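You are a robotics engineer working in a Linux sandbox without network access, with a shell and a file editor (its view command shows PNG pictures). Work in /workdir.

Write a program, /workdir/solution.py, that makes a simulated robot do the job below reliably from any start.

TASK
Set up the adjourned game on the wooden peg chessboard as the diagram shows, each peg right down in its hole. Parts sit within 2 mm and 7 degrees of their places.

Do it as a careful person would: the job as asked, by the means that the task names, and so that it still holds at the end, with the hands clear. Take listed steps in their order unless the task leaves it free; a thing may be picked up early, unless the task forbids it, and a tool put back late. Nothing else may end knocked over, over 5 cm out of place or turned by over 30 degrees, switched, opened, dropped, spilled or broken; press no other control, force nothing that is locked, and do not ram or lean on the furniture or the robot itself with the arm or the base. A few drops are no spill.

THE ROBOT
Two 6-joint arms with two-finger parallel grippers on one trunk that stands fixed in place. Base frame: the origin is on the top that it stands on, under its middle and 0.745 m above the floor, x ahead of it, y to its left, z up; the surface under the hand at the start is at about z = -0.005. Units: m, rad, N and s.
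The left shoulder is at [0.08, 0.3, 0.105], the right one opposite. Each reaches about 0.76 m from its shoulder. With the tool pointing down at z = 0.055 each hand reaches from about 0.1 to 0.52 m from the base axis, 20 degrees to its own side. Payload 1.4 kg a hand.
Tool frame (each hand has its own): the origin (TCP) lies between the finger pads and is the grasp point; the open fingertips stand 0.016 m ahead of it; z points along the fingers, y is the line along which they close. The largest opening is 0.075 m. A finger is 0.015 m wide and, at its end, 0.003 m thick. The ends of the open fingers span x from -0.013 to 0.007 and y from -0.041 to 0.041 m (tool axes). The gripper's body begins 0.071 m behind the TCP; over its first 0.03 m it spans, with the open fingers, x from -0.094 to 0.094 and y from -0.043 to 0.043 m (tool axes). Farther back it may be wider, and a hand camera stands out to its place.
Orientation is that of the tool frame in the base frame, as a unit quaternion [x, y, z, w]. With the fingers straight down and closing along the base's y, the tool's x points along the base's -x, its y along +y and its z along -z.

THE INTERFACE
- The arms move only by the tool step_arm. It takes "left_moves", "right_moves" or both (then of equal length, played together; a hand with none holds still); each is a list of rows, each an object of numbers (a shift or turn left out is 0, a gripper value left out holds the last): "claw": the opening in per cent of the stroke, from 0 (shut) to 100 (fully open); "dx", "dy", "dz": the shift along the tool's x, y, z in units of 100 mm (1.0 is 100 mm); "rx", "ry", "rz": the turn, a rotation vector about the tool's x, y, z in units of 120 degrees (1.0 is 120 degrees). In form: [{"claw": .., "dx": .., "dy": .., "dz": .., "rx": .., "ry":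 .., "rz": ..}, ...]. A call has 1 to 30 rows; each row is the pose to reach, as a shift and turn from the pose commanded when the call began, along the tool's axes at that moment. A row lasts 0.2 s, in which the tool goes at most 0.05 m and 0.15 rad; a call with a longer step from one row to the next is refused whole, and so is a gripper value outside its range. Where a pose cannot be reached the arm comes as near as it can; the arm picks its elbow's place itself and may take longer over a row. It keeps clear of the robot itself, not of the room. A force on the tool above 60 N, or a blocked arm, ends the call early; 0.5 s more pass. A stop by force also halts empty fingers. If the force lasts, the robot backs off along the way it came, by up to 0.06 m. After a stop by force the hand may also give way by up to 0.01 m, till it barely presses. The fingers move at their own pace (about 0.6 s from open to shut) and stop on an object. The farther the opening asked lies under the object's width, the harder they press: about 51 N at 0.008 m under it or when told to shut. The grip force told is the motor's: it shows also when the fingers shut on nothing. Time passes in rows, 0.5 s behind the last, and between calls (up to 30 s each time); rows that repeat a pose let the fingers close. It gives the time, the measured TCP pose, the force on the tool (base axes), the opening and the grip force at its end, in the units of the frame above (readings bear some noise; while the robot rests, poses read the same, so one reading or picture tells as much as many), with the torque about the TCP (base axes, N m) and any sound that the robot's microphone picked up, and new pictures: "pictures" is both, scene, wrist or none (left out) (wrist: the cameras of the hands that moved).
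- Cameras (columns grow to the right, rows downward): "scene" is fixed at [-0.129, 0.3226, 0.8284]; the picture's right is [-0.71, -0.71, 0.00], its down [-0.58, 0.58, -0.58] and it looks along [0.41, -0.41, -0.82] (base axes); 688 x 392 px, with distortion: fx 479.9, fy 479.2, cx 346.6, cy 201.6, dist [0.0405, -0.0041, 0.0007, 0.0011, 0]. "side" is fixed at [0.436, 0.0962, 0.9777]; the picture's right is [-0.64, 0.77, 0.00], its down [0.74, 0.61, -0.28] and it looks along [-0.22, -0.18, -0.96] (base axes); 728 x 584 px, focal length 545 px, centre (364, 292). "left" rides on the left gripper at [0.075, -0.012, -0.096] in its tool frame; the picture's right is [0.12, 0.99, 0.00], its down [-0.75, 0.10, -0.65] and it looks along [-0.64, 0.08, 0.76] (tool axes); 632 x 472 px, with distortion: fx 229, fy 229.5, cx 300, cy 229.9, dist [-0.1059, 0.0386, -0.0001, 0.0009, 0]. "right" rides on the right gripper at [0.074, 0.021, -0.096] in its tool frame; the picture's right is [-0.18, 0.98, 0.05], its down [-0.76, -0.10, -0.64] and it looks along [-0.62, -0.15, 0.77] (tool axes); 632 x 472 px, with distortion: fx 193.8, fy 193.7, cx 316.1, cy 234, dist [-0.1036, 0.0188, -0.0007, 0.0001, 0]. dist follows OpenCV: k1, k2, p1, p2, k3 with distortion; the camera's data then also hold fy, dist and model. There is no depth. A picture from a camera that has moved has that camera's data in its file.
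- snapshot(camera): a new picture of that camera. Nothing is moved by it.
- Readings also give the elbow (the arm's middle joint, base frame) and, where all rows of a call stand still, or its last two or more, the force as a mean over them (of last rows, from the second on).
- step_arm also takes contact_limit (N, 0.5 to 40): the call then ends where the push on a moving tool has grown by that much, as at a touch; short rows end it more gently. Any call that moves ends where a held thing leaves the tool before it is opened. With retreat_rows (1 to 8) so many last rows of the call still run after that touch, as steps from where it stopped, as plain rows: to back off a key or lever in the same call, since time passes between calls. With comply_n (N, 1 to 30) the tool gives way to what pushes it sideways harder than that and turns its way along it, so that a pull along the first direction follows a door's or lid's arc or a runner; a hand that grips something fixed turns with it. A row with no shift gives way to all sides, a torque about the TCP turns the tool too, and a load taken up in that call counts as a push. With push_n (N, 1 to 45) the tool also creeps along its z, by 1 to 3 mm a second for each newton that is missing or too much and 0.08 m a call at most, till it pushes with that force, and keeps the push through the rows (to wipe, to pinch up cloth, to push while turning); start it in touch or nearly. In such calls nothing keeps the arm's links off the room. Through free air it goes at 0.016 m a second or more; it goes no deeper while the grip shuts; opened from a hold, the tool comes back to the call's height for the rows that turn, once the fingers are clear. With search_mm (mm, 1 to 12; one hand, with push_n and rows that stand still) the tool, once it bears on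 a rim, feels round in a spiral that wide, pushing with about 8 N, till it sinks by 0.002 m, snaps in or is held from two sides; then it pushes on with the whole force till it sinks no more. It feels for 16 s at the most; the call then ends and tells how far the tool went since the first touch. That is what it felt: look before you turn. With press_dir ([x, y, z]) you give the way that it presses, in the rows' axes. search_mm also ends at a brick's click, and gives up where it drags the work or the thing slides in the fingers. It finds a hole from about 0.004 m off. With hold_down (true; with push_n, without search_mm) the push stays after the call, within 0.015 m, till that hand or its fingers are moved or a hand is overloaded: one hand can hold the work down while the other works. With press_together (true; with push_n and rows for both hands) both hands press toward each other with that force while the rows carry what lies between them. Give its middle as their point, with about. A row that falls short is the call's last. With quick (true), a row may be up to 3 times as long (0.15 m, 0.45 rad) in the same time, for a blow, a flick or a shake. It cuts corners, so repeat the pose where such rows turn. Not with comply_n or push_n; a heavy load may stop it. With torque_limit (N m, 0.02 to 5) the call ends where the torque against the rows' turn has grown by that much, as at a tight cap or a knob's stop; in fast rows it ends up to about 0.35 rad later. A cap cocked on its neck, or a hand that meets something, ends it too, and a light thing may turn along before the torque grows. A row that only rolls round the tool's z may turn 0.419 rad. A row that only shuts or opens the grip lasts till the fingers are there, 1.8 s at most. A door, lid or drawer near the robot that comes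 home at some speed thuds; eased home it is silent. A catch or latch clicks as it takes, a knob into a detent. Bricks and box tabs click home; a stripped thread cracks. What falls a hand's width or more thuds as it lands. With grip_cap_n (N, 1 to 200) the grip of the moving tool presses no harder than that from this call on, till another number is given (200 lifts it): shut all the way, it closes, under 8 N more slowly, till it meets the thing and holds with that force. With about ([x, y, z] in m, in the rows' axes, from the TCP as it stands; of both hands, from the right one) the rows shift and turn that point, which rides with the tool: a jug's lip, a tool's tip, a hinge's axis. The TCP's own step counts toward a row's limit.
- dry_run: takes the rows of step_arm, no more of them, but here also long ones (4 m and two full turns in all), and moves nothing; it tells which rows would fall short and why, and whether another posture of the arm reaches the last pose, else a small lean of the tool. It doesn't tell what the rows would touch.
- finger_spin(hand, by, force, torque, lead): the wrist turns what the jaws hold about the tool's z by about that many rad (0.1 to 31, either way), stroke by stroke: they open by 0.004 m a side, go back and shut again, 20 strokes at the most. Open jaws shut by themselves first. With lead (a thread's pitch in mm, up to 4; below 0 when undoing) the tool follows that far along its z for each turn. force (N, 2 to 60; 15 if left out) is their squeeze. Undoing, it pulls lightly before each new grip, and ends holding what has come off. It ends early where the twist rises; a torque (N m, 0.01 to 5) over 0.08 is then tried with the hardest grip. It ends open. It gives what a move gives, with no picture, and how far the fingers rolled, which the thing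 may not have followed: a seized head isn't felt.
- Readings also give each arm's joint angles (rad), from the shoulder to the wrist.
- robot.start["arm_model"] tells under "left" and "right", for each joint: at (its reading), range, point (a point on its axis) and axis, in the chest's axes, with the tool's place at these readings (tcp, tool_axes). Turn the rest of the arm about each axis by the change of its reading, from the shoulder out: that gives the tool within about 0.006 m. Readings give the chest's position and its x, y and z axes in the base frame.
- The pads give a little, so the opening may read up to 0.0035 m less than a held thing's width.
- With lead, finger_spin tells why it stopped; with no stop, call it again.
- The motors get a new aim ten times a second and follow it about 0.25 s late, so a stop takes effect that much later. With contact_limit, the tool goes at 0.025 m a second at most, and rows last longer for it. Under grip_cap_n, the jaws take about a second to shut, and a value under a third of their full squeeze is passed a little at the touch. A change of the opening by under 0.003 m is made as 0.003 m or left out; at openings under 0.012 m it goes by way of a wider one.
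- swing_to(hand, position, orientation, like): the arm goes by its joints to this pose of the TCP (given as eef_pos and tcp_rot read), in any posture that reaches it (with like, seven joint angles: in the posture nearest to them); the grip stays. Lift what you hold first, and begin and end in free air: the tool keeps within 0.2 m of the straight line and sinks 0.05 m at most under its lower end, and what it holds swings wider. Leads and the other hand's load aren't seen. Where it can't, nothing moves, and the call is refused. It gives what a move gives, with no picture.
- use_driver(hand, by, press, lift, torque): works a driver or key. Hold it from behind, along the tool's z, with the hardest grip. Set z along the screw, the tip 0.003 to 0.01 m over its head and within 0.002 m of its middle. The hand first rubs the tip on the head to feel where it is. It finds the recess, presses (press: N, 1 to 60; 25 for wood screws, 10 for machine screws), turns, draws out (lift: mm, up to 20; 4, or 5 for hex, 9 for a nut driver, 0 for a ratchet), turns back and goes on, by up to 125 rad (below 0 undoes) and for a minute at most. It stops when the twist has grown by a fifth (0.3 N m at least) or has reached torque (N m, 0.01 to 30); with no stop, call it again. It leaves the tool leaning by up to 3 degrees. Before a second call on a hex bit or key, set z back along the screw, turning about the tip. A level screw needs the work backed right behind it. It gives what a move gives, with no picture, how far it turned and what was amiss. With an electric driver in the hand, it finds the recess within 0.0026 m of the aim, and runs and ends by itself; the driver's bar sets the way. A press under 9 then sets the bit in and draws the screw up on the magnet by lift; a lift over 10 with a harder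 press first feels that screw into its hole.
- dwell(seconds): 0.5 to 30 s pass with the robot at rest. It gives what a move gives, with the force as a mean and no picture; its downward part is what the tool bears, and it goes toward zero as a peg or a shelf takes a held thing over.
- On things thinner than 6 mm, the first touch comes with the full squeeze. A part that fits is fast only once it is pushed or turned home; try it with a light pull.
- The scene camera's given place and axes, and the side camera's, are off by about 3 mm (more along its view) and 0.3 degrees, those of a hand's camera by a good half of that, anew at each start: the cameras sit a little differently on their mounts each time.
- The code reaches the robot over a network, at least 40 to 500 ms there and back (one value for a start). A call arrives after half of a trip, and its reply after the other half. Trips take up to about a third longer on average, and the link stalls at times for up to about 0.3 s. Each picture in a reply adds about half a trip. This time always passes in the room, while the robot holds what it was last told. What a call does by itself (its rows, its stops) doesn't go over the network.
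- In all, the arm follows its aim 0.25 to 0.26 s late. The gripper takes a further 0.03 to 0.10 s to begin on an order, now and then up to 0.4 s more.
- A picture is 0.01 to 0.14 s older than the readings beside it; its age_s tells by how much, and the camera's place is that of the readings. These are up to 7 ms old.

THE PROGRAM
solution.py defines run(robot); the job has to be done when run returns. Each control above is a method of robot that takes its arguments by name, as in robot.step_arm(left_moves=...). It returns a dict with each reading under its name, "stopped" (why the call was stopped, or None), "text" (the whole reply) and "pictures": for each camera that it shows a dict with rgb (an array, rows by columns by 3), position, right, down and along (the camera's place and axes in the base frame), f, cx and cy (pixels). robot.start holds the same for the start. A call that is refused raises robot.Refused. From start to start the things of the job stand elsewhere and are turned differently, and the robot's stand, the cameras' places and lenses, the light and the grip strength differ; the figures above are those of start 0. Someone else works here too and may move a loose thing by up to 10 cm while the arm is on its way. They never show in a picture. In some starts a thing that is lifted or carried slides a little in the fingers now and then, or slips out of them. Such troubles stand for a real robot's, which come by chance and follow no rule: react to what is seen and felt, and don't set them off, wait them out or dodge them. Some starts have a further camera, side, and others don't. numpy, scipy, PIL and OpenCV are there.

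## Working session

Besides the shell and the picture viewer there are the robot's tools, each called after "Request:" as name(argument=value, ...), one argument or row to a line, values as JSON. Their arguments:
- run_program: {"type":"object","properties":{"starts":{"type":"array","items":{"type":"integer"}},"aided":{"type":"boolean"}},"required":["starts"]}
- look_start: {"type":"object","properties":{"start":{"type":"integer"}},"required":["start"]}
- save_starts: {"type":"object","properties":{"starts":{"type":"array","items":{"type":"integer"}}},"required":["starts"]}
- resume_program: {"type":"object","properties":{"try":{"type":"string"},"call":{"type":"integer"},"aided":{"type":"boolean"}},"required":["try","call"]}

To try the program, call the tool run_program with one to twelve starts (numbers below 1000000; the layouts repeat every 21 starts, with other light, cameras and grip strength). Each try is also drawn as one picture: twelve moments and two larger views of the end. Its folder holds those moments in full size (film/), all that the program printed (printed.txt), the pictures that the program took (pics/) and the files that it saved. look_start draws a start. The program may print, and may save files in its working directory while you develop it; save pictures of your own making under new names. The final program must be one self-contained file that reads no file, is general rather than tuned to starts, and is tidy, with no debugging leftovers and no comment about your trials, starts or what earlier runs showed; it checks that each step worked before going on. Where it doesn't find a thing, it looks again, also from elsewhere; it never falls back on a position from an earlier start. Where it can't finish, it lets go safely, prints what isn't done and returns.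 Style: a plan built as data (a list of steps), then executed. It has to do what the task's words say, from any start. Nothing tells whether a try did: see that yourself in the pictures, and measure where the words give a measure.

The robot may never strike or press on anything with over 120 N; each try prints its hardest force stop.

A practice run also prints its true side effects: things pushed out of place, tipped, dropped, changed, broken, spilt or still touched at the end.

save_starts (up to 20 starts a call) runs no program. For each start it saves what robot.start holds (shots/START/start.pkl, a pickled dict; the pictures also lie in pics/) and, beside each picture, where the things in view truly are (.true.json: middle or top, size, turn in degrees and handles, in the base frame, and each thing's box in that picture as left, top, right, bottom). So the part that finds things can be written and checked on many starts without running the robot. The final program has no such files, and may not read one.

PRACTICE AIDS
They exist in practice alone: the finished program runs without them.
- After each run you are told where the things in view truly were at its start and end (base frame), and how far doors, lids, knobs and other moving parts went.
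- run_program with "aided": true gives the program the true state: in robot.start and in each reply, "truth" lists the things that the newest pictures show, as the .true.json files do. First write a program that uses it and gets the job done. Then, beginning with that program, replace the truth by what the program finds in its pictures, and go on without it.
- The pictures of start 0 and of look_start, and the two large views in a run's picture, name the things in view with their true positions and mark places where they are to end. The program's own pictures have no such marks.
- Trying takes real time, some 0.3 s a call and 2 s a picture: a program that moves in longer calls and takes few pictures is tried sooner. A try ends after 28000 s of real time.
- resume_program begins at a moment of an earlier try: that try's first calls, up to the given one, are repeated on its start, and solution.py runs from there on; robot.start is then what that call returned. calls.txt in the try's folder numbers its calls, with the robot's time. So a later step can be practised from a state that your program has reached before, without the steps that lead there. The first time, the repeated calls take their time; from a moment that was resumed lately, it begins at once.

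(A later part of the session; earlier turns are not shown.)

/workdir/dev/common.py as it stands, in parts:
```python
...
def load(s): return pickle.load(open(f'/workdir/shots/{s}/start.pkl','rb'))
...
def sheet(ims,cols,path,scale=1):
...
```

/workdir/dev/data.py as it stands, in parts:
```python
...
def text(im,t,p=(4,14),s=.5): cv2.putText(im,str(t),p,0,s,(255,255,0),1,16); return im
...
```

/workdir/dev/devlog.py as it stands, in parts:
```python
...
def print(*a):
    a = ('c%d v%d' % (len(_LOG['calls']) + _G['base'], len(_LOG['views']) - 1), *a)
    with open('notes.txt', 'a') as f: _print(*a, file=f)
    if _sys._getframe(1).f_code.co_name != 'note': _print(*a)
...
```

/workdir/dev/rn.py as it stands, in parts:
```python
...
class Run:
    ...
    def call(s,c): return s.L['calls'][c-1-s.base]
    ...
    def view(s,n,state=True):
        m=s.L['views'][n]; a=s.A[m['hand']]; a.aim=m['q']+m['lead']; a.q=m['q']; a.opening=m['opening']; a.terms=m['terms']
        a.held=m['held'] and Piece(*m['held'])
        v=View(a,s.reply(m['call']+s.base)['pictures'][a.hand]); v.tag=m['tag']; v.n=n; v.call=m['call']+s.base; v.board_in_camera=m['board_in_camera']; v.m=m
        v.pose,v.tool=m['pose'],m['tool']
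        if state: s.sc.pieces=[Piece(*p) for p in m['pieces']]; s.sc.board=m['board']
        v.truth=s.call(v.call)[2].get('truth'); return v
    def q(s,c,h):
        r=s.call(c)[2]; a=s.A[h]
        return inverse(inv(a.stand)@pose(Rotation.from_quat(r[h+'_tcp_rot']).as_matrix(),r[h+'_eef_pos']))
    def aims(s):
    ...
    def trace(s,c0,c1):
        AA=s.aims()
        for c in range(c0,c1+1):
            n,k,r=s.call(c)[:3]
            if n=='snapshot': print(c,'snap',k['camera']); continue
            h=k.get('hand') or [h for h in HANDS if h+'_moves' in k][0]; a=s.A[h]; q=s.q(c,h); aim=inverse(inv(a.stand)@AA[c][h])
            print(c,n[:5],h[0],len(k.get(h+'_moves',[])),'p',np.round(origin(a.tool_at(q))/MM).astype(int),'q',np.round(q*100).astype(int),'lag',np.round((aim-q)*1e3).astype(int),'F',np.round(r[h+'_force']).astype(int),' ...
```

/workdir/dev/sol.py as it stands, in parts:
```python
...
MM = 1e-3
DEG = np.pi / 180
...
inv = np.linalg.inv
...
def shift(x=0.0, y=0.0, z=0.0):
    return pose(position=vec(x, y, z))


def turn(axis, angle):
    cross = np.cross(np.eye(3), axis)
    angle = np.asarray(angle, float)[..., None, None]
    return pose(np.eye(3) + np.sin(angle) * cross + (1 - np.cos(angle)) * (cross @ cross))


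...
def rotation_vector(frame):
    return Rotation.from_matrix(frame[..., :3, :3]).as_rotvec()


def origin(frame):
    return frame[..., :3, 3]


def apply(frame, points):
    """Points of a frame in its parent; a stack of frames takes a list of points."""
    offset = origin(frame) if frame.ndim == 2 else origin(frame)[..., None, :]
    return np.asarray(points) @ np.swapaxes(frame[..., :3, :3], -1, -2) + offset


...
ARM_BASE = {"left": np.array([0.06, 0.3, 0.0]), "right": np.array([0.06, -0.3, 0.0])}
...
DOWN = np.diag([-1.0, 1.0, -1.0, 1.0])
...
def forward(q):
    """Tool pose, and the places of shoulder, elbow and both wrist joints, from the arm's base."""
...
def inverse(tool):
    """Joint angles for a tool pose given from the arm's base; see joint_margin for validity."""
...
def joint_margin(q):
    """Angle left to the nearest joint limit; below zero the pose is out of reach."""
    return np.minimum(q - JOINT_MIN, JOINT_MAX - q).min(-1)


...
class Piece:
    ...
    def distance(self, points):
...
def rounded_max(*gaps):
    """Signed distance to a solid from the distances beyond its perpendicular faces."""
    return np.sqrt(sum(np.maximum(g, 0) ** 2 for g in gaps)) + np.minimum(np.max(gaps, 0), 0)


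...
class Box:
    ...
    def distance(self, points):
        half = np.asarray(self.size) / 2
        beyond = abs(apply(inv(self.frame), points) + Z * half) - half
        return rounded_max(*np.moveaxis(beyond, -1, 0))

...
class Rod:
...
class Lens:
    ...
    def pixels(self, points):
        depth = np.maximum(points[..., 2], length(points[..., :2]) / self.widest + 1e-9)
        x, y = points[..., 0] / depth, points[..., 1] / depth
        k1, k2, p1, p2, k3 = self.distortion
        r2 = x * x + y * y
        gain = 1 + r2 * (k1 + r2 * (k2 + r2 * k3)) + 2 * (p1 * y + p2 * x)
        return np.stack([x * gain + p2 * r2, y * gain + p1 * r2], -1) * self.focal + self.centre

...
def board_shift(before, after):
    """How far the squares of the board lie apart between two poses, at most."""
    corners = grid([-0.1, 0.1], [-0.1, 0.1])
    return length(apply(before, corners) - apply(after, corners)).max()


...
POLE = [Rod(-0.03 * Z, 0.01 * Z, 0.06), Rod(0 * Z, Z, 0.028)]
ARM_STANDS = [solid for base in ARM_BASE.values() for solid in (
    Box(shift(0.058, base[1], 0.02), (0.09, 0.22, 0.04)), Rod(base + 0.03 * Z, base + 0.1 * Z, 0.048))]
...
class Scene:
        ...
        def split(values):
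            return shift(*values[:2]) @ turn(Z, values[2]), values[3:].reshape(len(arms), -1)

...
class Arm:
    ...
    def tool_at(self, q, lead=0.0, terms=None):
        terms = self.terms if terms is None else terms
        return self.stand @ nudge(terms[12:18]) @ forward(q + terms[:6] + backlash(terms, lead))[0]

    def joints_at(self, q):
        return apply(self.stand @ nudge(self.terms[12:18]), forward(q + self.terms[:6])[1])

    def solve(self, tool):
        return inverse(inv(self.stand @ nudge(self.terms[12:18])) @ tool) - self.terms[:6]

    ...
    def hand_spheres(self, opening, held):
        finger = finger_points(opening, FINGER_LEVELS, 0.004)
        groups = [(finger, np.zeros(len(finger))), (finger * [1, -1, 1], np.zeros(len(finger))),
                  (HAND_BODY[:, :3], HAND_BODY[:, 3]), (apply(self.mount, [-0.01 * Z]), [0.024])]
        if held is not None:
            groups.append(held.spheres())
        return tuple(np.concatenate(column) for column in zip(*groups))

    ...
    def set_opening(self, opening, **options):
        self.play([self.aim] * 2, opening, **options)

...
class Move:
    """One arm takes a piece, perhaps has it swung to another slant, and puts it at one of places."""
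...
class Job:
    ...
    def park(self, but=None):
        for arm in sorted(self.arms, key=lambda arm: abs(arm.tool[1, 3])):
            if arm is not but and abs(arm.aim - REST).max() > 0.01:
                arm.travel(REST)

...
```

```bash
cd /workdir
grep -l dry_run runs/*/calls.txt | head; f=$(grep -l dry_run runs/*/calls.txt | head -1); d=$(dirname $f); grep -i -m6 "short\|reach" $d/printed.txt | cut -c1-500; cd dev; python - <<'E'
from rn import *
R=Run('016_start11'); R.trace(508,521); R.trace(639,646)
E
```

```text
runs/004_start0/calls.txt
dry_run right hand would fall short: row 1, 2 (row 1: joint 4 at its end (1 is at the shoulder); short by 0.175 m and 0.0 rad; another posture of the arm reaches the last pose) ['stopped', 'text', 'right hand would fall short', 'truth', 'pictures']
508 step_ l 16 p [252   1 188] q [-62   3 179  85 -70  42] lag [ -2  -8   5  -7 -15 -14] F [ 2 -1  0] w14 
509 snap left
510 step_ r 18 p [198 -13 248] q [130 -32 178  89  -8  94] lag [  8 -16  11 -11  -8   5] F [0 0 1] w0 
511 step_ r 8 p [217  27 200] q [128 -21 190  65  -6  96] lag [ -2   9   7 -11   3   2] F [0 0 0] w0 
512 step_ r 6 p [210  18 194] q [130 -27 199  60  -8  95] lag [  0 -15  16  -2  -6  -7] F [0 1 0] w0 
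513 step_ r 9 p [206   9 187] q [129 -35 210  52  -5  96] lag [-11  -1  15  35  -7   0] F [-1  2  1] w0 
514 step_ r 12 p [210  -8 173] q [123 -39 217  52   0 100] lag [-13  -5  24  41 -28   3] F [-1  1  2] w0 
515 step_ r 11 p [222 -25 162] q [115 -42 221  53   7 106] lag [-13  -3  17  22 -42   6] F [-2  1  2] w0 
516 step_ r 2 p [213 -22 157] q [123 -41 222  52  -4  99] lag [  7   6  16  -3 -17  -9] F [ 0 -1  1] w0 
517 step_ r 8 p [195 -60 200] q [125 -56 213  76  -5  98] lag [  4 -12 -12  12  -9  -7] F [ 0  1 -1] w0 
518 step_ l 2 p [255   0 188] q [-62   3 178  84 -70  41] lag [ -3  -8   6  10 -15   2] F [0 0 0] w14 
519 snap right
520 step_ r 18 p [ 230 -305  202] q [  1 -31 176 149  -1   0] lag [-11   5 -11  10  11  -4] F [0 1 0] w0 
521 snap left
639 step_ l 18 p [180  26 238] q [-134  -38  187   94   19  -89] lag [  3  -1   9 -21   1 -12] F [1 0 2] w0 
640 step_ l 9 p [203 -16 190] q [-129  -25  199   68   17  -93] lag [ 11  13  10 -22 -16 -14] F [1 0 0] w0 
641 step_ l 6 p [206  -5 184] q [-126  -31  206   64   14  -95] lag [ 10  -6  13 -13 -12 -12] F [ 0 -1  1] w0 
642 step_ l 6 p [209   2 180] q [-124  -35  212   60   12  -97] lag [ 8  2  7 19  3 -7] F [0 0 0] w0 
643 step_ l 7 p [212   9 177] q [-121  -37  214   60    9  -99] lag [ 9  0 14 41 14 -6] F [ 0 -2  1] w0 
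644 step_ l 8 p [219  19 171] q [-117  -40  218   59    6 -103] lag [ 8  2 14 40 18  0] F [ 1 -1  0] w0 
645 step_ l 2 p [204  16 162] q [-126  -36  217   63   15  -96] lag [-4  7 -9 10  9 12] F [ 0  2 -1] w0 
646 step_ l 8 p [182  53 209] q [-130  -51  206   87   18  -92] lag [ 0 -6 -4  2 11  4] F [1 0 0] w0 
```

```bash
cd /workdir && ls -d runs/011* && cat runs/011_start*/solution.py | head -70 | cut -c1-220
```

```text
runs/011_start32
runs/011_start53
import sys; sys.path.insert(0,'/workdir/dev')
from rig import *
def rel(x,z,s,ang=-45):
    a=np.radians(ang); X=np.array([np.sin(a),0,np.cos(a)]); Z=np.array([0,s,0.]); R=np.c_[X,np.cross(Z,X),Z]
    return pose(R,np.array([x,0,z])-X*.007)
def run(robot):
    g=Rig(robot); H=('left','right'); tz=-.006; B=pose(rot([0,0,-np.pi/2]),[.342,-.045,tz+.022])
    M={h:inv(read_pose(robot.start,h))@View(robot.start['pictures'][h]).T for h in H}
    L,R=[Cal(g,h,B,M[h]) for h in H]
    def tag(t): g.log[-1][2]['last']['tag']=t
    def exact(A,T):
        C=T.copy()
        for i in range(2):
            A.fine(C); E=A.fk(g.q(A.h),g.qc[A.h]); C[:3,3]+=(T-E)[:3,3]*(i==0)
        return C
    try:
        for y,t,p in [(-50,-10,[.35,.04,.13]),(-100,0,[.33,.02,.09]),(0,0,[.31,-.0,.08]),(-50,-30,[.40,-.05,.12]),(-40,10,[.28,.04,.09]),(-90,0,[.40,.06,.1])]:
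            L.go(pose(down(y,t),p),claw=100); L.look()
        p=np.array([.132,.125]); az=49; u=np.array([np.cos(np.radians(az)),np.sin(np.radians(az))])
        T=lambda z:pose(down(az-180),[*(p-u*.021),tz+z])
        L.go(T(.1),claw=45); L.line(T(.03)); exact(L,T(.0175)); L.look(False); tag('K at')
        print(L.claw(0,grip_cap_n=20)); L.line(T(.1)); L.look(False); tag('K up')
        P=pose(down(-17,-10,48),[.25,0,.19]); L.go(P); L.fine(P)
        W=lambda x,z:P@rel(x,z,1)
        R.go(pose(None,[0,0,.06])@g.cmd['right']@pose(rot([0,-.5,0])),claw=0)
        R.go(W(.04,-.025)@pose(None,[0,0,-.06])); 
        def both(t):
            for h in H: g.snap(h); tag(t)
        both('20N')
        print(L.claw(0,grip_cap_n=6)); both('6N')
        R.line(W(.04,-.025))
        for a in (110,80,50,15):
            r=R.line(W(.042*np.sin(np.radians(a)),.01+.042*np.cos(np.radians(a))),.003); print(a,r['left_grip_width'],r['left_grip_force'],(inv(L.fk(g.q('left')))@R.fk(g.q('right')))[:3,3]*1000); both('a%d'%a)
        print(L.claw(0,grip_cap_n=40)); R.line(W(.04,.05)); both('end')
    finally: g.save()
import sys; sys.path.insert(0,'/workdir/dev')
from rig import *
def rel(x,z,s,ang=-45):
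    a=np.radians(ang); X=np.array([np.sin(a),0,np.cos(a)]); Z=np.array([0,s,0.]); R=np.c_[X,np.cross(Z,X),Z]
    return pose(R,np.array([x,0,z])-X*.007)
def run(robot):
    g=Rig(robot); H=('left','right'); tz=-.006; B=pose(rot([0,0,-np.pi/2]),[.342,-.045,tz+.022])
    M={h:inv(read_pose(robot.start,h))@View(robot.start['pictures'][h]).T for h in H}
    L,R=[Cal(g,h,B,M[h]) for h in H]
    def tag(t): g.log[-1][2]['last']['tag']=t
    def exact(A,T):
        C=T.copy()
        for i in range(2):
            A.fine(C); E=A.fk(g.q(A.h),g.qc[A.h]); C[:3,3]+=(T-E)[:3,3]*(i==0)
        return C
    try:
        for y,t,p in [(-50,-10,[.35,.04,.13]),(-100,0,[.33,.02,.09]),(0,0,[.31,-.0,.08]),(-50,-30,[.40,-.05,.12]),(-40,10,[.28,.04,.09]),(-90,0,[.40,.06,.1])]:
            L.go(pose(down(y,t),p),claw=100); L.look()
        p=np.array([.132,.125]); az=49; u=np.array([np.cos(np.radians(az)),np.sin(np.radians(az))])
        T=lambda z:pose(down(az-180),[*(p-u*.021),tz+z])
        L.go(T(.1),claw=45); L.line(T(.03)); exact(L,T(.0175)); L.look(False); tag('K at')
        print(L.claw(0,grip_cap_n=20)); L.line(T(.1)); L.look(False); tag('K up')
        P=pose(down(-17,-10,48),[.25,0,.19]); L.go(P); L.fine(P)
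        W=lambda x,z:P@rel(x,z,1)
        R.go(pose(None,[0,0,.06])@g.cmd['right']@pose(rot([0,-.5,0])),claw=0)
        R.go(W(.04,-.025)@pose(None,[0,0,-.06])); 
        def both(t):
            for h in H: g.snap(h); tag(t)
        both('20N')
        print(L.claw(0,grip_cap_n=6)); both('6N')
        R.line(W(.04,-.025))
        for a in (110,80,50,15):
            r=R.line(W(.042*np.sin(np.radians(a)),.01+.042*np.cos(np.radians(a))),.003); print(a,r['left_grip_width'],r['left_grip_force'],(inv(L.fk(g.q('left')))@R.fk(g.q('right')))[:3,3]*1000); both('a%d'%a)
        print(L.claw(0,grip_cap_n=40)); R.line(W(.04,.05)); both('end')
    finally: g.save()
```

```bash
cd /workdir/dev && python - <<'E'
from rn import *
R=Run('016_start11')
V=[R.view(n) for n in (75,76,77,121,122,123)]
sheet([text(v.rgb.copy(),f'{v.n} {v.tag}') for v in V],3,'../v/a.png',.72)
for n,c0,H,P in((75,509,'left','right'),(121,638,'right','left')):
    v=R.view(n); w=R.view(n+1); a=R.A[P]
    print('held tip,axis',v.m['held'][2][:3,3]/MM,v.m['held'][2][:3,2]*100)
    AA=R.aims()
    for c in range(c0+1,c0+9):
        T=R.A[H].tool_at(R.q(c,H)); 
        print(c,'front edge at',apply(inv(T)@a.tool_at(R.q(c,P)),[.007,0,.004])/MM,'aim',apply(inv(T)@a.tool_at(inverse(inv(a.stand)@AA[c][P])),[.007,0,.004])/MM,'holder moved',origin(inv(v.tool)@T)/MM,R.call(c)[2][H+'_force'])
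E
```

```text
held tip,axis [49.3 -0.   1.3] [-98.5   0.   17.4]
510 front edge at [ 33.4 -65.4 -19.9] aim [ 33.9 -68.1 -21. ] holder moved [ 0.6 -0.8  0.5] [0.4, -0.6, 0.8]
511 front edge at [ 33.8   0.1 -18.9] aim [ 34.    4.5 -17.3] holder moved [ 0.6 -0.8  0.5] [1.0, -0.6, 0.3]
512 front edge at [39.7 -2.6 -7.4] aim [39.2 -4.7 -3.9] holder moved [ 0.6 -0.8  0.5] [0.8, -1.0, 1.4]
513 front edge at [42.4 -5.   4.2] aim [39.8 -3.8 19.5] holder moved [-0.7 -0.8  0.1] [0.9, -0.9, -0.3]
514 front edge at [41.  -6.4 24.4] aim [35.7 -6.2 45.2] holder moved [-4.7  0.5  1. ] [1.6, -0.2, -0.7]
515 front edge at [30.7 -7.3 42.2] aim [22.7 -8.  56.6] holder moved [-7.1  2.   1.4] [2.8, -0.5, -2.4]
516 front edge at [38.7 -0.6 44.8] aim [39.9  2.6 51.6] holder moved [-5.3 -1.3  1. ] [0.7, 0.3, -0.8]
517 front edge at [ 36.1 -60.6  46.7] aim [ 35.  -66.2  44.4] holder moved [-5.1 -1.4  0.9] [1.1, 0.0, -0.7]
held tip,axis [46.2  0.  27.3] [-94.   -0.  -34.2]
639 front edge at [43.6 65.7  2.3] aim [42.4 63.5  0.3] holder moved [-0.7 -1.1  0. ] [-0.9, -0.4, 0.8]
640 front edge at [42.6 -2.1 -0.1] aim [41.9 -8.8  0.9] holder moved [-0.7 -1.1  0. ] [-0.1, 0.2, -0.1]
641 front edge at [37.3 -0.8 12. ] aim [35.8 -2.1 13.4] holder moved [-0.7 -1.1  0. ] [-0.9, -0.4, 0.6]
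642 front edge at [35.2 -1.6 19. ] aim [33.2 -2.9 27.3] holder moved [-1.6 -0.5  0.1] [0.5, 0.5, -0.2]
643 front edge at [32.2 -1.4 25.9] aim [29.4 -2.  42.3] holder moved [-3.4  0.5  0.4] [-0.2, 1.3, 0.5]
644 front edge at [24.8 -2.6 36.1] aim [22.2 -3.4 52.6] holder moved [-4.   0.8  0.5] [-1.4, 0.8, 0.3]
645 front edge at [41.2 -5.4 41.9] aim [41.2 -5.  42. ] holder moved [-4.   0.9  0.5] [0.3, 0.5, 0.5]
646 front edge at [42.  57.6 40.8] aim [39.8 60.2 39.9] holder moved [-4.   0.9  0.5] [0.1, 0.0, 0.5]
```

View /workdir/v/a.png

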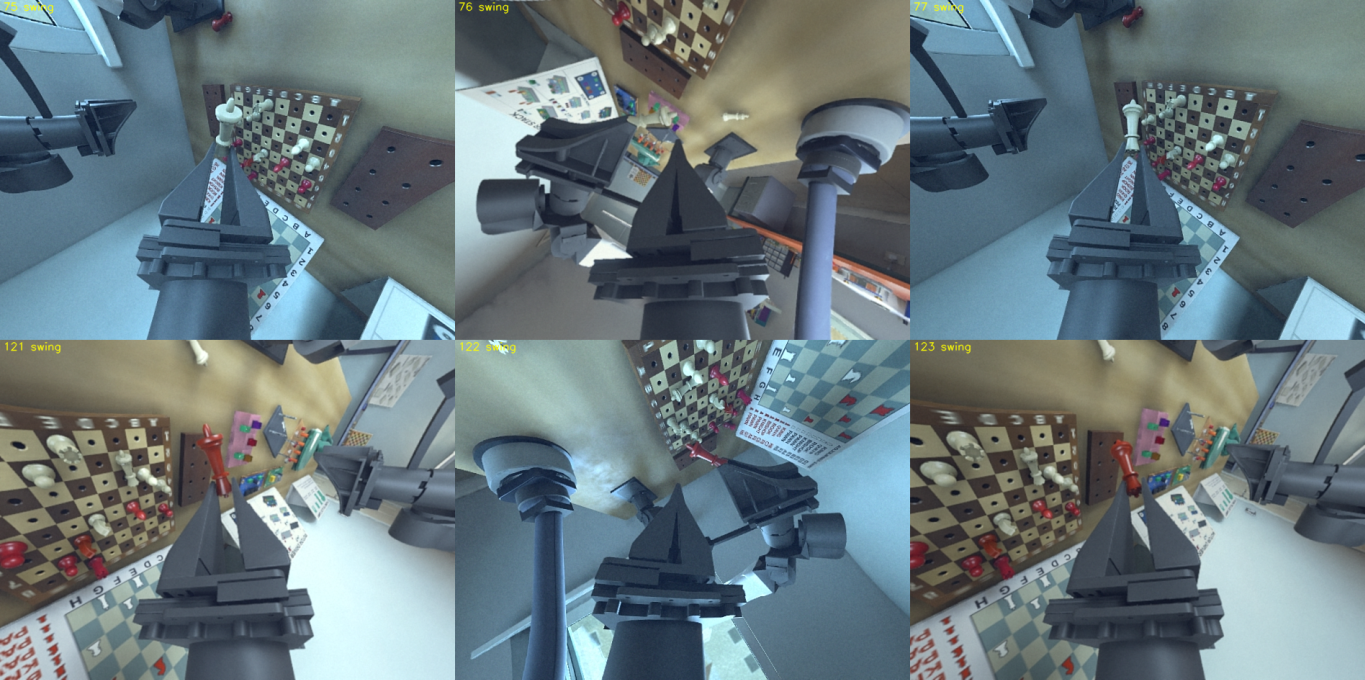

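```bash
cd /workdir
cat > solution.py <<'E'
import sys,pickle; sys.path.insert(0,'/workdir/dev')
from sol import *
def run(robot):
    job=Job(robot); job.park(); out=[]; rng=np.random.default_rng(int(abs(robot.start['left_eef_pos'][2])*1e5))
    for i,a in enumerate(job.arms):
        n=60000; r=rng.uniform(.05,.42,n); az=rng.uniform(-1.8,1.8,n)
        T=a.stand@shift(r*np.cos(az),r*np.sin(az),rng.uniform(.012,.13,n))@turn(Z,rng.uniform(-3.2,3.2,n))@DOWN@turn(Y,rng.uniform(-.75,.75,n))@turn(X,rng.uniform(-.45,.45,n))
        q=a.solve(T); q=q[joint_margin(q)>.05][:9000]
        c,rr=a.hand_spheres(.03,None); P=apply(a.tool_at(q),c); J=a.joints_at(q)
        d=np.array([(s.distance(P)-rr).min(1) for s in (Rod(J[:,0,None],J[:,1,None],.038),*ARM_STANDS[2*i:2*i+2],*POLE)]).T
        ok=((P[...,2]-rr).min(1)>0)&(d.min(1)>-.005)
        a.set_opening(.03)
        for k,cnt in ((0,50),(1,35),(2,50),(3,8),(4,22)):
            for j in np.flatnonzero(ok&(d.argmin(1)==k)&(d.min(1)<.055))[:cnt]:
                steps=inv(forward(a.aim)[0])@forward(np.linspace(a.aim,q[j],7)[1:])[0]
                values=np.hstack([origin(steps)/.1,rotation_vector(steps)/(120*DEG)])
                try: rep=robot.dry_run(**{a.hand+'_moves':[dict(zip(("dx","dy","dz","rx","ry","rz"),w)) for w in values.tolist()]})
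                except robot.Refused as e: rep={'text':'REF '+str(e)}
                out.append((a.hand,q[j],d[j],{k:v for k,v in rep.items() if k!='truth'},a.given_mount))
    pickle.dump(out,open('probe.pkl','wb')); print(len(out))
E
cd dev; python - <<'E'
from rn import *
R=Run('016_start11'); print([(c,R.call(c)[2]['left_grip_force'],R.call(c)[2]['left_grip_width']) for c in (505,508,515,518,520)])
E
```

```text
[(505, 16.5, 0.0137), (508, 16.1, 0.0137), (515, 16.8, 0.0138), (518, 33.5, 0.0137), (520, 33.8, 0.0137)]
```

Request:
run_program(
  starts=[0,11],
  aided=true,
)

```text
start 0: the program ran to its end; ended at 31 s after 338 calls; force stops 0; side effects: none; picture: runs/017_start0/film.png
truly, at the start (base frame, m): wooden peg chessboard middle [0.334, -0.044, 0.006], turned -90.0 degrees; cream peg king middle [0.129, 0.223, 0.003], turned 7.0 degrees; cream peg queen middle [0.177, -0.125, 0.004], turned -157.0 degrees; cream peg rook middle [0.452, 0.202, 0.018], turned -31.0 degrees; cream peg bishop middle [0.226, 0.149, 0.026], turned -133.0 degrees; cream peg knight middle [0.363, 0.27, 0.019], turned 94.0 degrees; cream peg pawn middle [0.077, 0.032, 0.015], turned 67.0 degrees; cream peg pawn middle [0.44, 0.148, 0.015], turned -176.0 degrees; cream peg pawn middle [0.269, 0.19, 0.015], turned -134.0 degrees; red peg king middle [0.321, -0.34, 0.003], turned -169.0 degrees; red peg queen middle [0.139, 0.065, 0.004], turned 84.0 degrees; red peg rook middle [0.17, -0.306, 0.018], turned 75.0 degrees; red peg bishop middle [0.267, -0.322, 0.021], turned -1.0 degrees; red peg knight middle [0.44, -0.214, 0.019], turned 40.0 degrees; red peg pawn middle [0.372, -0.309, 0.015], turned 6.0 degrees; red peg pawn middle [0.237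, -0.304, 0.003], turned 1.0 degrees
truly, at the end (base frame, m): wooden peg chessboard middle [0.334, -0.044, 0.006], turned -90.0 degrees; cream peg king middle [0.129, 0.223, 0.003], turned 7.0 degrees; cream peg queen middle [0.177, -0.125, 0.004], turned -157.0 degrees; cream peg rook middle [0.452, 0.202, 0.018], turned -31.0 degrees; cream peg bishop middle [0.226, 0.149, 0.026], turned -133.0 degrees; cream peg knight middle [0.363, 0.27, 0.019], turned 94.0 degrees; cream peg pawn middle [0.077, 0.032, 0.015], turned 67.0 degrees; cream peg pawn middle [0.44, 0.148, 0.015], turned -176.0 degrees; cream peg pawn middle [0.269, 0.19, 0.015], turned -134.0 degrees; red peg king middle [0.321, -0.34, 0.003], turned -169.0 degrees; red peg queen middle [0.139, 0.065, 0.004], turned 84.0 degrees; red peg rook middle [0.17, -0.306, 0.018], turned 75.0 degrees; red peg bishop middle [0.267, -0.322, 0.021], turned -1.0 degrees; red peg knight middle [0.44, -0.214, 0.019], turned 40.0 degrees; red peg pawn middle [0.372, -0.309, 0.015], turned 6.0 degrees; red peg pawn middle [0.237, -0.304, 0.003], turned 1.0 degrees
330

start 11: the program ran to its end; ended at 84 s after 330 calls; force stops 0; side effects: none; picture: runs/017_start11/film.png
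truly, at the start (base frame, m): wooden peg chessboard middle [0.342, -0.045, 0.005], turned -90.0 degrees; cream peg king middle [0.132, 0.125, 0.002], turned -41.0 degrees; cream peg queen middle [0.374, 0.219, 0.003], turned -10.0 degrees; cream peg rook middle [0.425, 0.214, 0.016], turned 60.0 degrees; cream peg bishop middle [0.113, 0.025, 0.02], turned -131.0 degrees; cream peg knight middle [0.481, 0.131, 0.018], turned 116.0 degrees; cream peg pawn middle [0.222, 0.126, 0.014], turned 151.0 degrees; cream peg pawn middle [0.126, -0.049, 0.014], turned -69.0 degrees; cream peg pawn middle [0.158, -0.002, 0.014], turned -70.0 degrees; red peg king middle [0.436, -0.206, 0.002], turned -131.0 degrees; red peg queen middle [0.116, -0.191, 0.003], turned -168.0 degrees; red peg rook middle [0.148, -0.094, 0.016], turned -53.0 degrees; red peg bishop middle [0.329, -0.346, 0.02], turned -20.0 degrees; red peg knight middle [0.285, -0.359, 0.018], turned -28.0 degrees; red peg pawn middle [0.179, -0.053, 0.014], turned -161.0 degrees; red peg pawn middle [0.413, -0.331, 0.014], turned 66.0 degrees
truly, at the end (base frame, m): wooden peg chessboard middle [0.342, -0.045, 0.005], turned -90.0 degrees; cream peg king middle [0.132, 0.125, 0.002], turned -41.0 degrees; cream peg queen middle [0.374, 0.219, 0.003], turned -10.0 degrees; cream peg rook middle [0.425, 0.214, 0.016], turned 60.0 degrees; cream peg bishop middle [0.113, 0.025, 0.02], turned -131.0 degrees; cream peg knight middle [0.481, 0.131, 0.018], turned 116.0 degrees; cream peg pawn middle [0.222, 0.126, 0.014], turned 151.0 degrees; cream peg pawn middle [0.126, -0.049, 0.014], turned -69.0 degrees; cream peg pawn middle [0.158, -0.002, 0.014], turned -70.0 degrees; red peg king middle [0.436,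 -0.206, 0.002], turned -131.0 degrees; red peg queen middle [0.116, -0.191, 0.003], turned -168.0 degrees; red peg rook middle [0.148, -0.094, 0.016], turned -53.0 degrees; red peg bishop middle [0.329, -0.346, 0.02], turned -20.0 degrees; red peg knight middle [0.285, -0.359, 0.018], turned -28.0 degrees; red peg pawn middle [0.179, -0.053, 0.014], turned -161.0 degrees; red peg pawn middle [0.413, -0.331, 0.014], turned 66.0 degrees
322
```

```bash
cd /workdir/dev && cat > a.py <<'E'
import pickle,re,numpy as np,collections
O=sum((pickle.load(open(f'/workdir/runs/017_start{s}/probe.pkl','rb')) for s in (0,11)),[])
C=collections.Counter(re.sub(r'left|right','H',re.sub(r'\d+(\.\d+)?(, \d+)*','#',o[3]['text'])) for o in O)
for t,n in C.most_common(12): print(n,t[:260])
print([{k:v for k,v in o[3].items()} for o in O if 'short by' in o[3]['text']][0]); print([o[3] for o in O if 'short by' not in o[3]['text']][0])
d=np.array([o[2] for o in O])*1e3; bad=np.array(['short by' in o[3]['text'] for o in O])
for k,n in enumerate('upper plate base foot pole'.split()):
    m=d.argmin(1)==k; print(n,'bad',np.sort(d[m&bad,k]).astype(int),'\n   ok',np.sort(d[m&~bad,k]).astype(int)[:25])
E
python a.py
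```

```text
448 every row is in reach
66 H hand would fall short: row # (row #: the arm would meet the robot's body; short by # m and # rad; no clear posture reaches the last pose from here)
25 H hand would fall short: row # (row #: the arm would meet the robot's body; short by # m and # rad; no clear posture reaches the last pose from here; it does with the tool turned by [-#.#, -#] rad about the base axes)
25 H hand would fall short: row # (row #: the arm would meet the robot's body; short by # m and # rad; another posture of the arm reaches the last pose)
19 H hand would fall short: row # (row #: the arm would meet the robot's body; short by # m and # rad; no clear posture reaches the last pose from here; it does with the tool turned by [#.#, -#] rad about the base axes)
17 H hand would fall short: row # (row #: joint # at its end (# is at the shoulder); short by # m and # rad; another posture of the arm reaches the last pose)
14 H hand would fall short: row # (row #: the arm would meet the robot's body; short by # m and # rad; no clear posture reaches the last pose from here; it does with the tool turned by [-#, -#, -#] rad about the base axes)
12 H hand would fall short: row # (row #: the arm would meet the robot's body; short by # m and # rad; no clear posture reaches the last pose from here; it does with the tool turned by [-#.#.#] rad about the base axes)
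11 H hand would fall short: row # (row #: the arm would meet the robot's body; short by # m and # rad; no clear posture reaches the last pose from here; it does with the tool turned by [#.#.#] rad about the base axes)
5 H hand would fall short: row # (row #: the arm would meet the robot's body; short by # m and # rad; no clear posture reaches the last pose from here; it does with the tool turned by [#, -#.#] rad about the base axes)
4 H hand would fall short: row # (row #: the arm would meet the robot's body; short by # m and # rad; no clear posture reaches the last pose from here; it does with the tool turned by [-#, -#.#] rad about the base axes)
4 H hand would fall short: row # (row #: joint # at its end (# is at the shoulder); short by # m and # rad; no clear posture reaches the last pose from here; it does with the tool turned by [#.#.#] rad about the base axes)
{'stopped': None, 'text': "left hand would fall short: row 6 (row 6: the arm would meet the robot's body; short by 0.003 m and 0.017 rad; no clear posture reaches the last pose from here; it does with the tool turned by [-0.227, 0.122, -0.017] rad about the base axes)", 'left hand would fall short': "row 6 (row 6: the arm would meet the robot's body; short by 0.003 m and 0.017 rad; no clear posture reaches the last pose from here; it does with the tool turned by [-0.227, 0.122, -0.017] rad about the base axes)", 'pictures': {}}
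{'stopped': None, 'text': 'every row is in reach', 'every row is in reach': '', 'pictures': {}}
upper bad [-4 -4 -3 -3 -2 -1 -1 -1 -1  0  0  0  1  1  2  2  2  3  3  3  6  7  7  7
  9 11 15 17 21 28 33] 
   ok [-1  0  1  2  3  4  5  5  5  5  6  6  6  6  6  7  8  9  9  9  9 10 10 10
 10]
plate bad [-4 -3 -3 -3 -2 -2 -2 -1  1  1  2  3  3  3  3  4  4  6  8 10 10 10 11 15
 16 17 17 20 22 22 22 23 23 24 25 26 29 30 34 35 38 45 47 47 47 48] 
   ok [ 0  0  1  2  3  3  5  6  7  7  7  8  9 12 12 15 16 17 17 19 20 20 21 22
 23]
base bad [-4 -4 -4 -4 -3 -2 -2 -2 -2 -2 -2 -2 -2 -1 -1 -1 -1 -1 -1 -1 -1 -1 -1 -1
  0  0  0  0  0  0  0  0  0  0  0  0  0  0  1  1  1  1  1  1  1  1  1  1
  2  2  2  2  2  2  3  3  3  4  4  4  4  4  5  5  5  5  5  6  6  6  6  6
  6  6  6  6  7  7  7  7  8  8  8  8  8  9  9  9 10 11 11 12 12 13 14 16
 19 19 20 20 21 22] 
   ok [-4 -3 -3 -3 -3 -1  0  0  0  0  1  3  3  4  4  4  5  5  5  6  6  6  6  6
  7]
foot bad [-3  0  3  4  8 23] 
   ok [ 6  7 11 15 16 21 21 25 25 27 30 30 32 32 33 33 33 42 43 44 46 46 48 49
 50]
pole bad [-4 -3 -1  0  0  2  3  4  6  6 11 13 16 17 22 28 35 43 45] 
   ok [-4 -4 -4 -4 -3 -2  0  0  0  1  5  6  7  8  9  9 10 11 11 11 12 12 13 13
 14]
```

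```bash
cd /workdir/dev && cat > selfc.py <<'E'
from rn import *
import re
from scipy.optimize import minimize
O=sum((pickle.load(open(f'/workdir/runs/017_start{s}/probe.pkl','rb')) for s in (0,11)),[])
for o in O:
    m=re.search(r'joint (\d) at its end.*?short by ([\d.]+) m and ([\d.]+)',o[3]['text'])
    if m: print(m.group(1),'%.2f'%o[1][int(m.group(1))-1 if int(m.group(1))<7 else 5],np.round(o[1][1:3],2).tolist(),m.group(2),end=' | ')
O=[o for o in O if 'at its end' not in o[3]['text']]
R=Run('016_start0'); P=[];Q=[];Pb=[];y=[];sh=[]
for h,q,d,rep,mount in O:
    a=R.A[h]; a.terms=a.terms*0; a.given_mount=mount; c,rr=a.hand_spheres(.03,None); J=a.joints_at(q)
    p=np.vstack([apply(a.tool_at(q),c),np.linspace(J[1],J[2],6)[2:]]); P.append(p); Pb.append(p-ARM_BASE[h]); Q.append(q)
    m=re.search(r'fall short: row ([\d, ]+)',rep['text']); y.append(bool(m and '6' in m.group(1)))
P,Pb,Q,y=map(np.array,(P,Pb,Q,y)); nf=(rr==0).sum(); rr=np.append(rr,[.04]*4)
grp=np.array([0]*nf+[1]*12+[2]*3+[3]*3+[4]+[5]*4)
Ps=np.einsum('nij,nkj->nki',turn(Z,-Q[:,0])[:,:3,:3],Pb)-[.02,0,.105]
Pu=np.einsum('nij,nkj->nki',turn(Y,-Q[:,1])[:,:3,:3],Ps)
N='hx hy zc slope sl sr ur pr fr fz g1 g2 g3 g4 g5'.split()
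x0=np.array([55,120,95,50,15,55,45,45,75,10,0,0,0,0,0.])
def gaps(x):
    hx,hy,zc,sl,l,sr,ur,pr,fr,fz=x[:10]*MM; r=rr+np.append(0,x[10:])[grp]*MM
    return np.array([(d-r)[:,:k].min(1) for d,k in ((rounded_max(abs(Pb[...,0])-hx+.02,abs(Pb[...,1])-hy+.02,Pb[...,2]-zc+.02+sl*10*abs(Pb[...,1]))-.02,None),
      (Rod(-l*Y,l*Y+1e-6,sr).distance(Ps),None),(Rod(0*Z,.264*Z,ur).distance(Pu),-4),(Rod(0*Z,Z,pr).distance(P),None),(Rod(-.1*Z,fz*Z,fr).distance(P),None))]).T/MM
loss=lambda x:np.logaddexp(0,np.where(y,1,-1)*gaps(x).min(1)/2).sum()+(((x-x0)/15)**2).sum()
x=minimize(loss,x0,method='L-BFGS-B',options=dict(eps=.1,maxiter=40)).x
print('\n',dict(zip(N,x.round().tolist())),loss(x)); G=gaps(x)
for k,n in enumerate('roof shoulder upper pole foot'.split()):
    m=G.argmin(1)==k; print(n,m.sum(),'bad',np.sort(G[m&y,k])[::-1][:8].astype(int),'ok',np.sort(G[m&~y,k])[:8].astype(int))
E
timeout 500 python selfc.py
```

```text
6 1.80 [-0.23, 2.55] 0.018 | 6 1.79 [-0.5, 2.68] 0.028 | 6 1.30 [-0.13, 2.5] 0.019 | 6 -1.51 [-0.45, 2.72] 0.012 | 6 -1.76 [0.42, 1.82] 0.048 | 6 1.69 [-0.61, 2.71] 0.009 | 6 -1.45 [0.1, 2.42] 0.017 | 6 1.33 [0.11, 2.33] 0.02 | 6 1.98 [-0.17, 2.03] 0.025 | 6 -1.85 [-0.59, 2.58] 0.015 | 6 1.07 [-0.36, 2.52] 0.025 | 6 -1.96 [-0.23, 2.57] 0.026 | 6 -1.80 [-0.16, 2.01] 0.022 | 6 -1.94 [0.18, 1.89] 0.027 | 6 1.76 [-0.37, 2.37] 0.014 | 6 -1.53 [0.05, 2.2] 0.024 | 6 -1.60 [-0.22, 2.69] 0.013 | 6 -1.93 [-0.71, 2.76] 0.024 | 6 -1.76 [-0.07, 2.52] 0.019 | 6 1.84 [-0.34, 2.2] 0.022 | 6 1.35 [-0.14, 2.13] 0.026 | 6 1.80 [0.38, 1.85] 0.038 | 
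 {'hx': 39.0, 'hy': 118.0, 'zc': 84.0, 'slope': 26.0, 'sl': 2.0, 'sr': 45.0, 'ur': 33.0, 'pr': 28.0, 'fr': 69.0, 'fz': 6.0, 'g1': -0.0, 'g2': -3.0, 'g3': -5.0, 'g4': -2.0, 'g5': -32.0} 227.32289087704146
roof 237 bad [18 16 15 14 12  5  4  2] ok [-13  -8  -7  -5  -5  -3  -1  -1]
shoulder 229 bad [19  7  7  6  3  3  1  1] ok [-5 -4 -2 -2 -2 -2 -2 -2]
upper 55 bad [] ok [ 4  6  8  9 11 11 11 11]
pole 75 bad [22 13  6  6  5  3  2  2] ok [-19  -3  -3  -2  -2  -2  -1  -1]
foot 34 bad [15 -3 -7] ok [-1  0  5  8  8 12 13 15]
```

```bash
cd /workdir/dev
python - <<'E'
from rn import *
R=Run('016_start11')
ims=[]
for n in (59,78,79,80,81,82):
    v=R.view(n); im=v.rgb.copy()
    ims.append(text(im,f'{v.n} {v.tag}'))
    if n==59:
        for B,col in((R.L['views'][58]['board'],(0,255,0)),(v.m['board'],(255,0,255))):
            u=v.lens.pixels(apply(inv(v.pose)@B,np.array([[-1,-1,0],[1,-1,0],[1,1,0],[-1,1,0]])*.104)); cv2.polylines(im,[u.astype(np.int32)],True,col)
sheet(ims,3,'../v/a.png',.72)
for run in ('016_start11','016_start0','016_start14'):
    L=Run(run).L['views']; print(run,[(b['n'],round(board_shift(a['board'],b['board'])/MM)) for a,b in zip(L[20:],L[21:]) if board_shift(a['board'],b['board'])>1e-4][:30])
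E
```

```text
016_start11 [(59, 82), (60, 82), (263, 2), (306, 52), (307, 53)]
016_start0 [(321, 10), (322, 10)]
016_start14 [(256, 1)]
```

View /workdir/v/a.png

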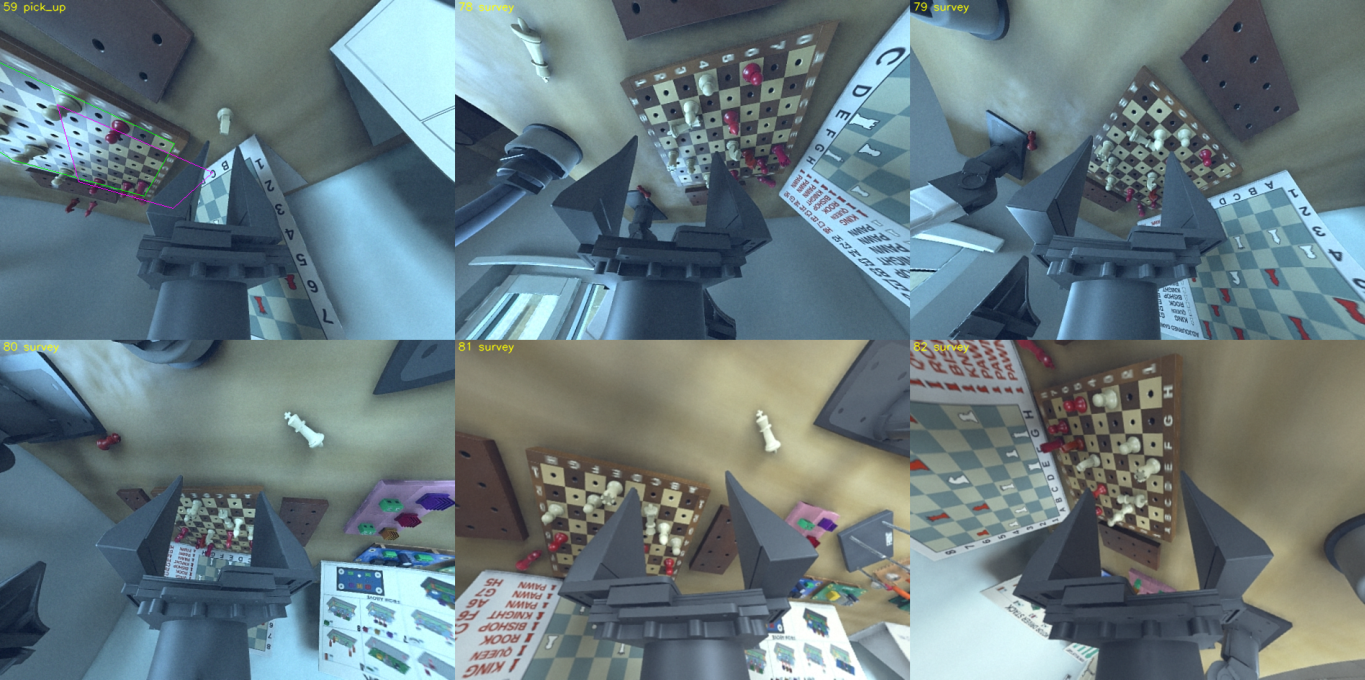

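```bash
cd /workdir && for x in "0 1256" "0 2053" "11 1618" "14 1010"; do set -- $x; echo "== $x"; awk -v c=$2 '{n=substr($1,2)+0} n<=c{ if($3=="MOVE")b=""; b=b substr($0,1,105) "\n"} END{printf "%s",b}' runs/016_start$1/notes.txt | grep -v hover; done; echo; grep -B4 "left the tool" runs/016_start11/notes.txt | cut -c1-130 | head -5; cd dev; python - <<'E'
from rn import *
R=Run('016_start11'); R.trace(489,504)
E
```

```text
== 0 1256
c1208 v319 MOVE cream queen d3 right cost 0.0 h41 slant-10 pad [-1.  7.] open 28   at [ 240.6 -106.7   42
c1211 v320   pick cream queen score 0.58>0.55 d [-0.3  0.7  0. ] err[-50.7 -77.6   0.1] tilt 0/0
c1225 v320   grip [ 0.4 -0.1 -3.3] 13.7
c1230 v321   held score 0.33 dtip [-5.1  0.1  0.6] w 13.7 err[14.2 15.2 38.5] tilt 10/91
c1242 v321   down [-2.3 -0.9 16. ]
c1244 v322   held score 0.17 dtip [-3.2 -0.7 -0.2] w 13.7 err[ 12.5 -19.1  16.6] tilt 2/91
c1250 v322   down [-0.8  1.1  1. ]
c1251 v322   press [-0.2  0.9  0.7]
c1256 v323   put cream queen score 0.17>0.05 d [-1.8  1.2  0. ] err[ 11.  -11.5  11.5] tilt 0/91
c1256 v323 Looking again: the cream queen did not stay where it was put
== 0 2053
c2007 v642 MOVE cream knight e5 right cost 15.7 h33 slant90 pad [-1. 10.] open 19  stopover at [276.9 -48
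c2010 v643   pick cream knight score 0.44>0.38 d [-0.7 -0.8  0. ] err[-68.1   3.2  -7. ] tilt 98/0
c2027 v643   grip [-0.6  0.2  0. ] 13.3
c2032 v644   held score 0.10 dtip [-0.3  0.   0.4] w 13.7 err[-211.5  -70.9   -1.7] tilt 93/0
c2047 v644   down [-1.3 -2.   0.1]
c2048 v644   press [-1.6 -1.4 -1.9]
c2053 v645   put cream knight score 0.10>0.59 d [1.8 3.9 0. ] err[-206.8  -66.6  -28. ] tilt 94/0
c2053 v645 Looking again: the cream knight did not stay where it was put
== 11 1618
c1584 v460 MOVE cream king g1 right cost 11.1 h43 slant90 pad [-1. 10.] open 28  stopover at [ 373.5 -347
c1587 v461   pick cream king score 0.61>0.65 d [ 0.4  0.  -0.1] err[-0.8 -0.2  1.2] tilt 93/94
c1592 v461   grip [-0.2 -0.1 -0.4] 13.3
c1597 v462   held score 0.33 dtip [-0.6 -0.8  0.7] w 13.3 err[-0.8  1.   0.6] tilt 93/95
c1612 v462   down [-0.7 -1.2  1.3]
c1613 v462   press [-0.7 -1.4  0.7]
c1618 v463   put cream king score 0.33>0.52 d [-1.1 -4.7 -0. ] err[-1.3 -1.3  0.4] tilt 94/94
c1618 v463 Looking again: the cream king did not stay where it was put
== 14 1010
c984 v204 MOVE cream king g1 left cost 11.1 h43 slant90 pad [-1. 10.] open 28  stopover at [317.2  89.1  
c988 v205   pick cream king score 0.67>0.52 d [-1.7 -0.9 -0.1] err[-2.8 -0.1 -0.4] tilt 93/94
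c993 v205   grip [ 0.2 -0.  -1.2] 13.4
c998 v206   held score 0.31 dtip [-1.6 -0.2 -0.3] w 13.4 err[ 0.9 -0.2  0.1] tilt 94/94
c1004 v206   down [1.2 1.4 0.4]
c1005 v206   press [ 0.2  0.9 -0.2]
c1010 v207   put cream king score 0.31>0.55 d [0.3 4.5 0.1] err[-0.2 -0.8 -0.6] tilt 94/94
c1010 v207 Looking again: the cream king did not stay where it was put

c793 v169 found cpa:0.28/0.23 cpa:0.24/0.20 cpa:0.21/0.09 cqu:0.19/0.10 cro:0.27/0.30 rkn:0.17/0.01 rro:0.21/0.16 cki:0.53/0.04
c793 v169 MOVE red king h8 right cost 12.7 h43 slant80 pad [ 2. 11.] open 28  stopover at [ 428.5 -216.4    7.2]
c796 v170   pick red king score 0.56>0.54 d [ 1.2 -0.7 -0.1] err[ 0.4 -1.1 -0.9] tilt 93/94
c801 v170   grip [ 0.3  0.  -0.3] 13.4
c804 v170 Looking again: stopped in row 14 (right hand): the held thing left the tool; the commanded pose is now the measured one
489 step_ l 2 p [383 229  47] q [-13  27 184 106  13 146] lag [ -8  12  10 -15  13  16] F [ 0 -1  1] w28 
490 step_ l 1 p [383 228  42] q [-13  28 185 105  13 147] lag [ -1  12  12 -18   5   7] F [0 0 1] w28 
491 step_ l 3 p [384 230  23] q [-13  30 190  97  13 146] lag [  6  14   8 -13   4  -6] F [0 0 1] w28 
492 step_ l 1 p [384 231  17] q [-12  31 191  95  12 146] lag [  2  10  12 -16  -1   8] F [ 1 -1  0] w28 
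493 step_ l 2 p [381 230  29] q [-13  29 189 100  13 147] lag [ -5  -9 -12   6   8   4] F [0 1 0] w28 
494 step_ l 1 p [384 228  26] q [-13  29 189  98  13 146] lag [ -4  17  12 -15   5  -6] F [1 0 0] w28 
495 step_ l 2 p [382 232  16] q [-12  31 192  95  13 146] lag [  1  18   7 -17   5   8] F [0 0 1] w28 
496 step_ l 2 p [381 230  29] q [-13  29 189 100  13 147] lag [ -7 -11 -12   6   4   8] F [-1  0 -1] w28 
497 step_ l 1 p [383 228  26] q [-13  29 190  97  12 147] lag [ -7  20   5 -10  -2   4] F [0 1 2] w28 
498 step_ l 2 p [382 229  16] q [-13  31 191  96  13 147] lag [ -2  14   9 -15   9   2] F [0 0 0] w28 
499 step_ l 2 p [381 231  28] q [-13  29 189 100  13 146] lag [  5 -12 -13  11   5  -7] F [-1  0 -1] w28 
500 step_ l 1 p [385 231  24] q [-13  30 189  97  13 146] lag [ 4 12 10 -9  4 -4] F [0 0 0] w28 
501 step_ l 1 p [382 228  16] q [-13  31 192  95  12 146] lag [-6 13  4 -9 -1 -3] F [0 0 1] w28 
502 step_ l 2 p [380 229  28] q [-13  29 189 100  13 146] lag [ -5  -9 -16  10   8   7] F [ 0  1 -1] w28 
503 step_ l 1 p [384 230  24] q [-13  30 189  98  13 147] lag [  6  11  11 -15   5  -1] F [0 0 0] w28 
504 step_ l 1 p [383 231  18] q [-13  30 192  95  13 146] lag [  6  16   6 -12   5  -4] F [1 0 1] w28 
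```

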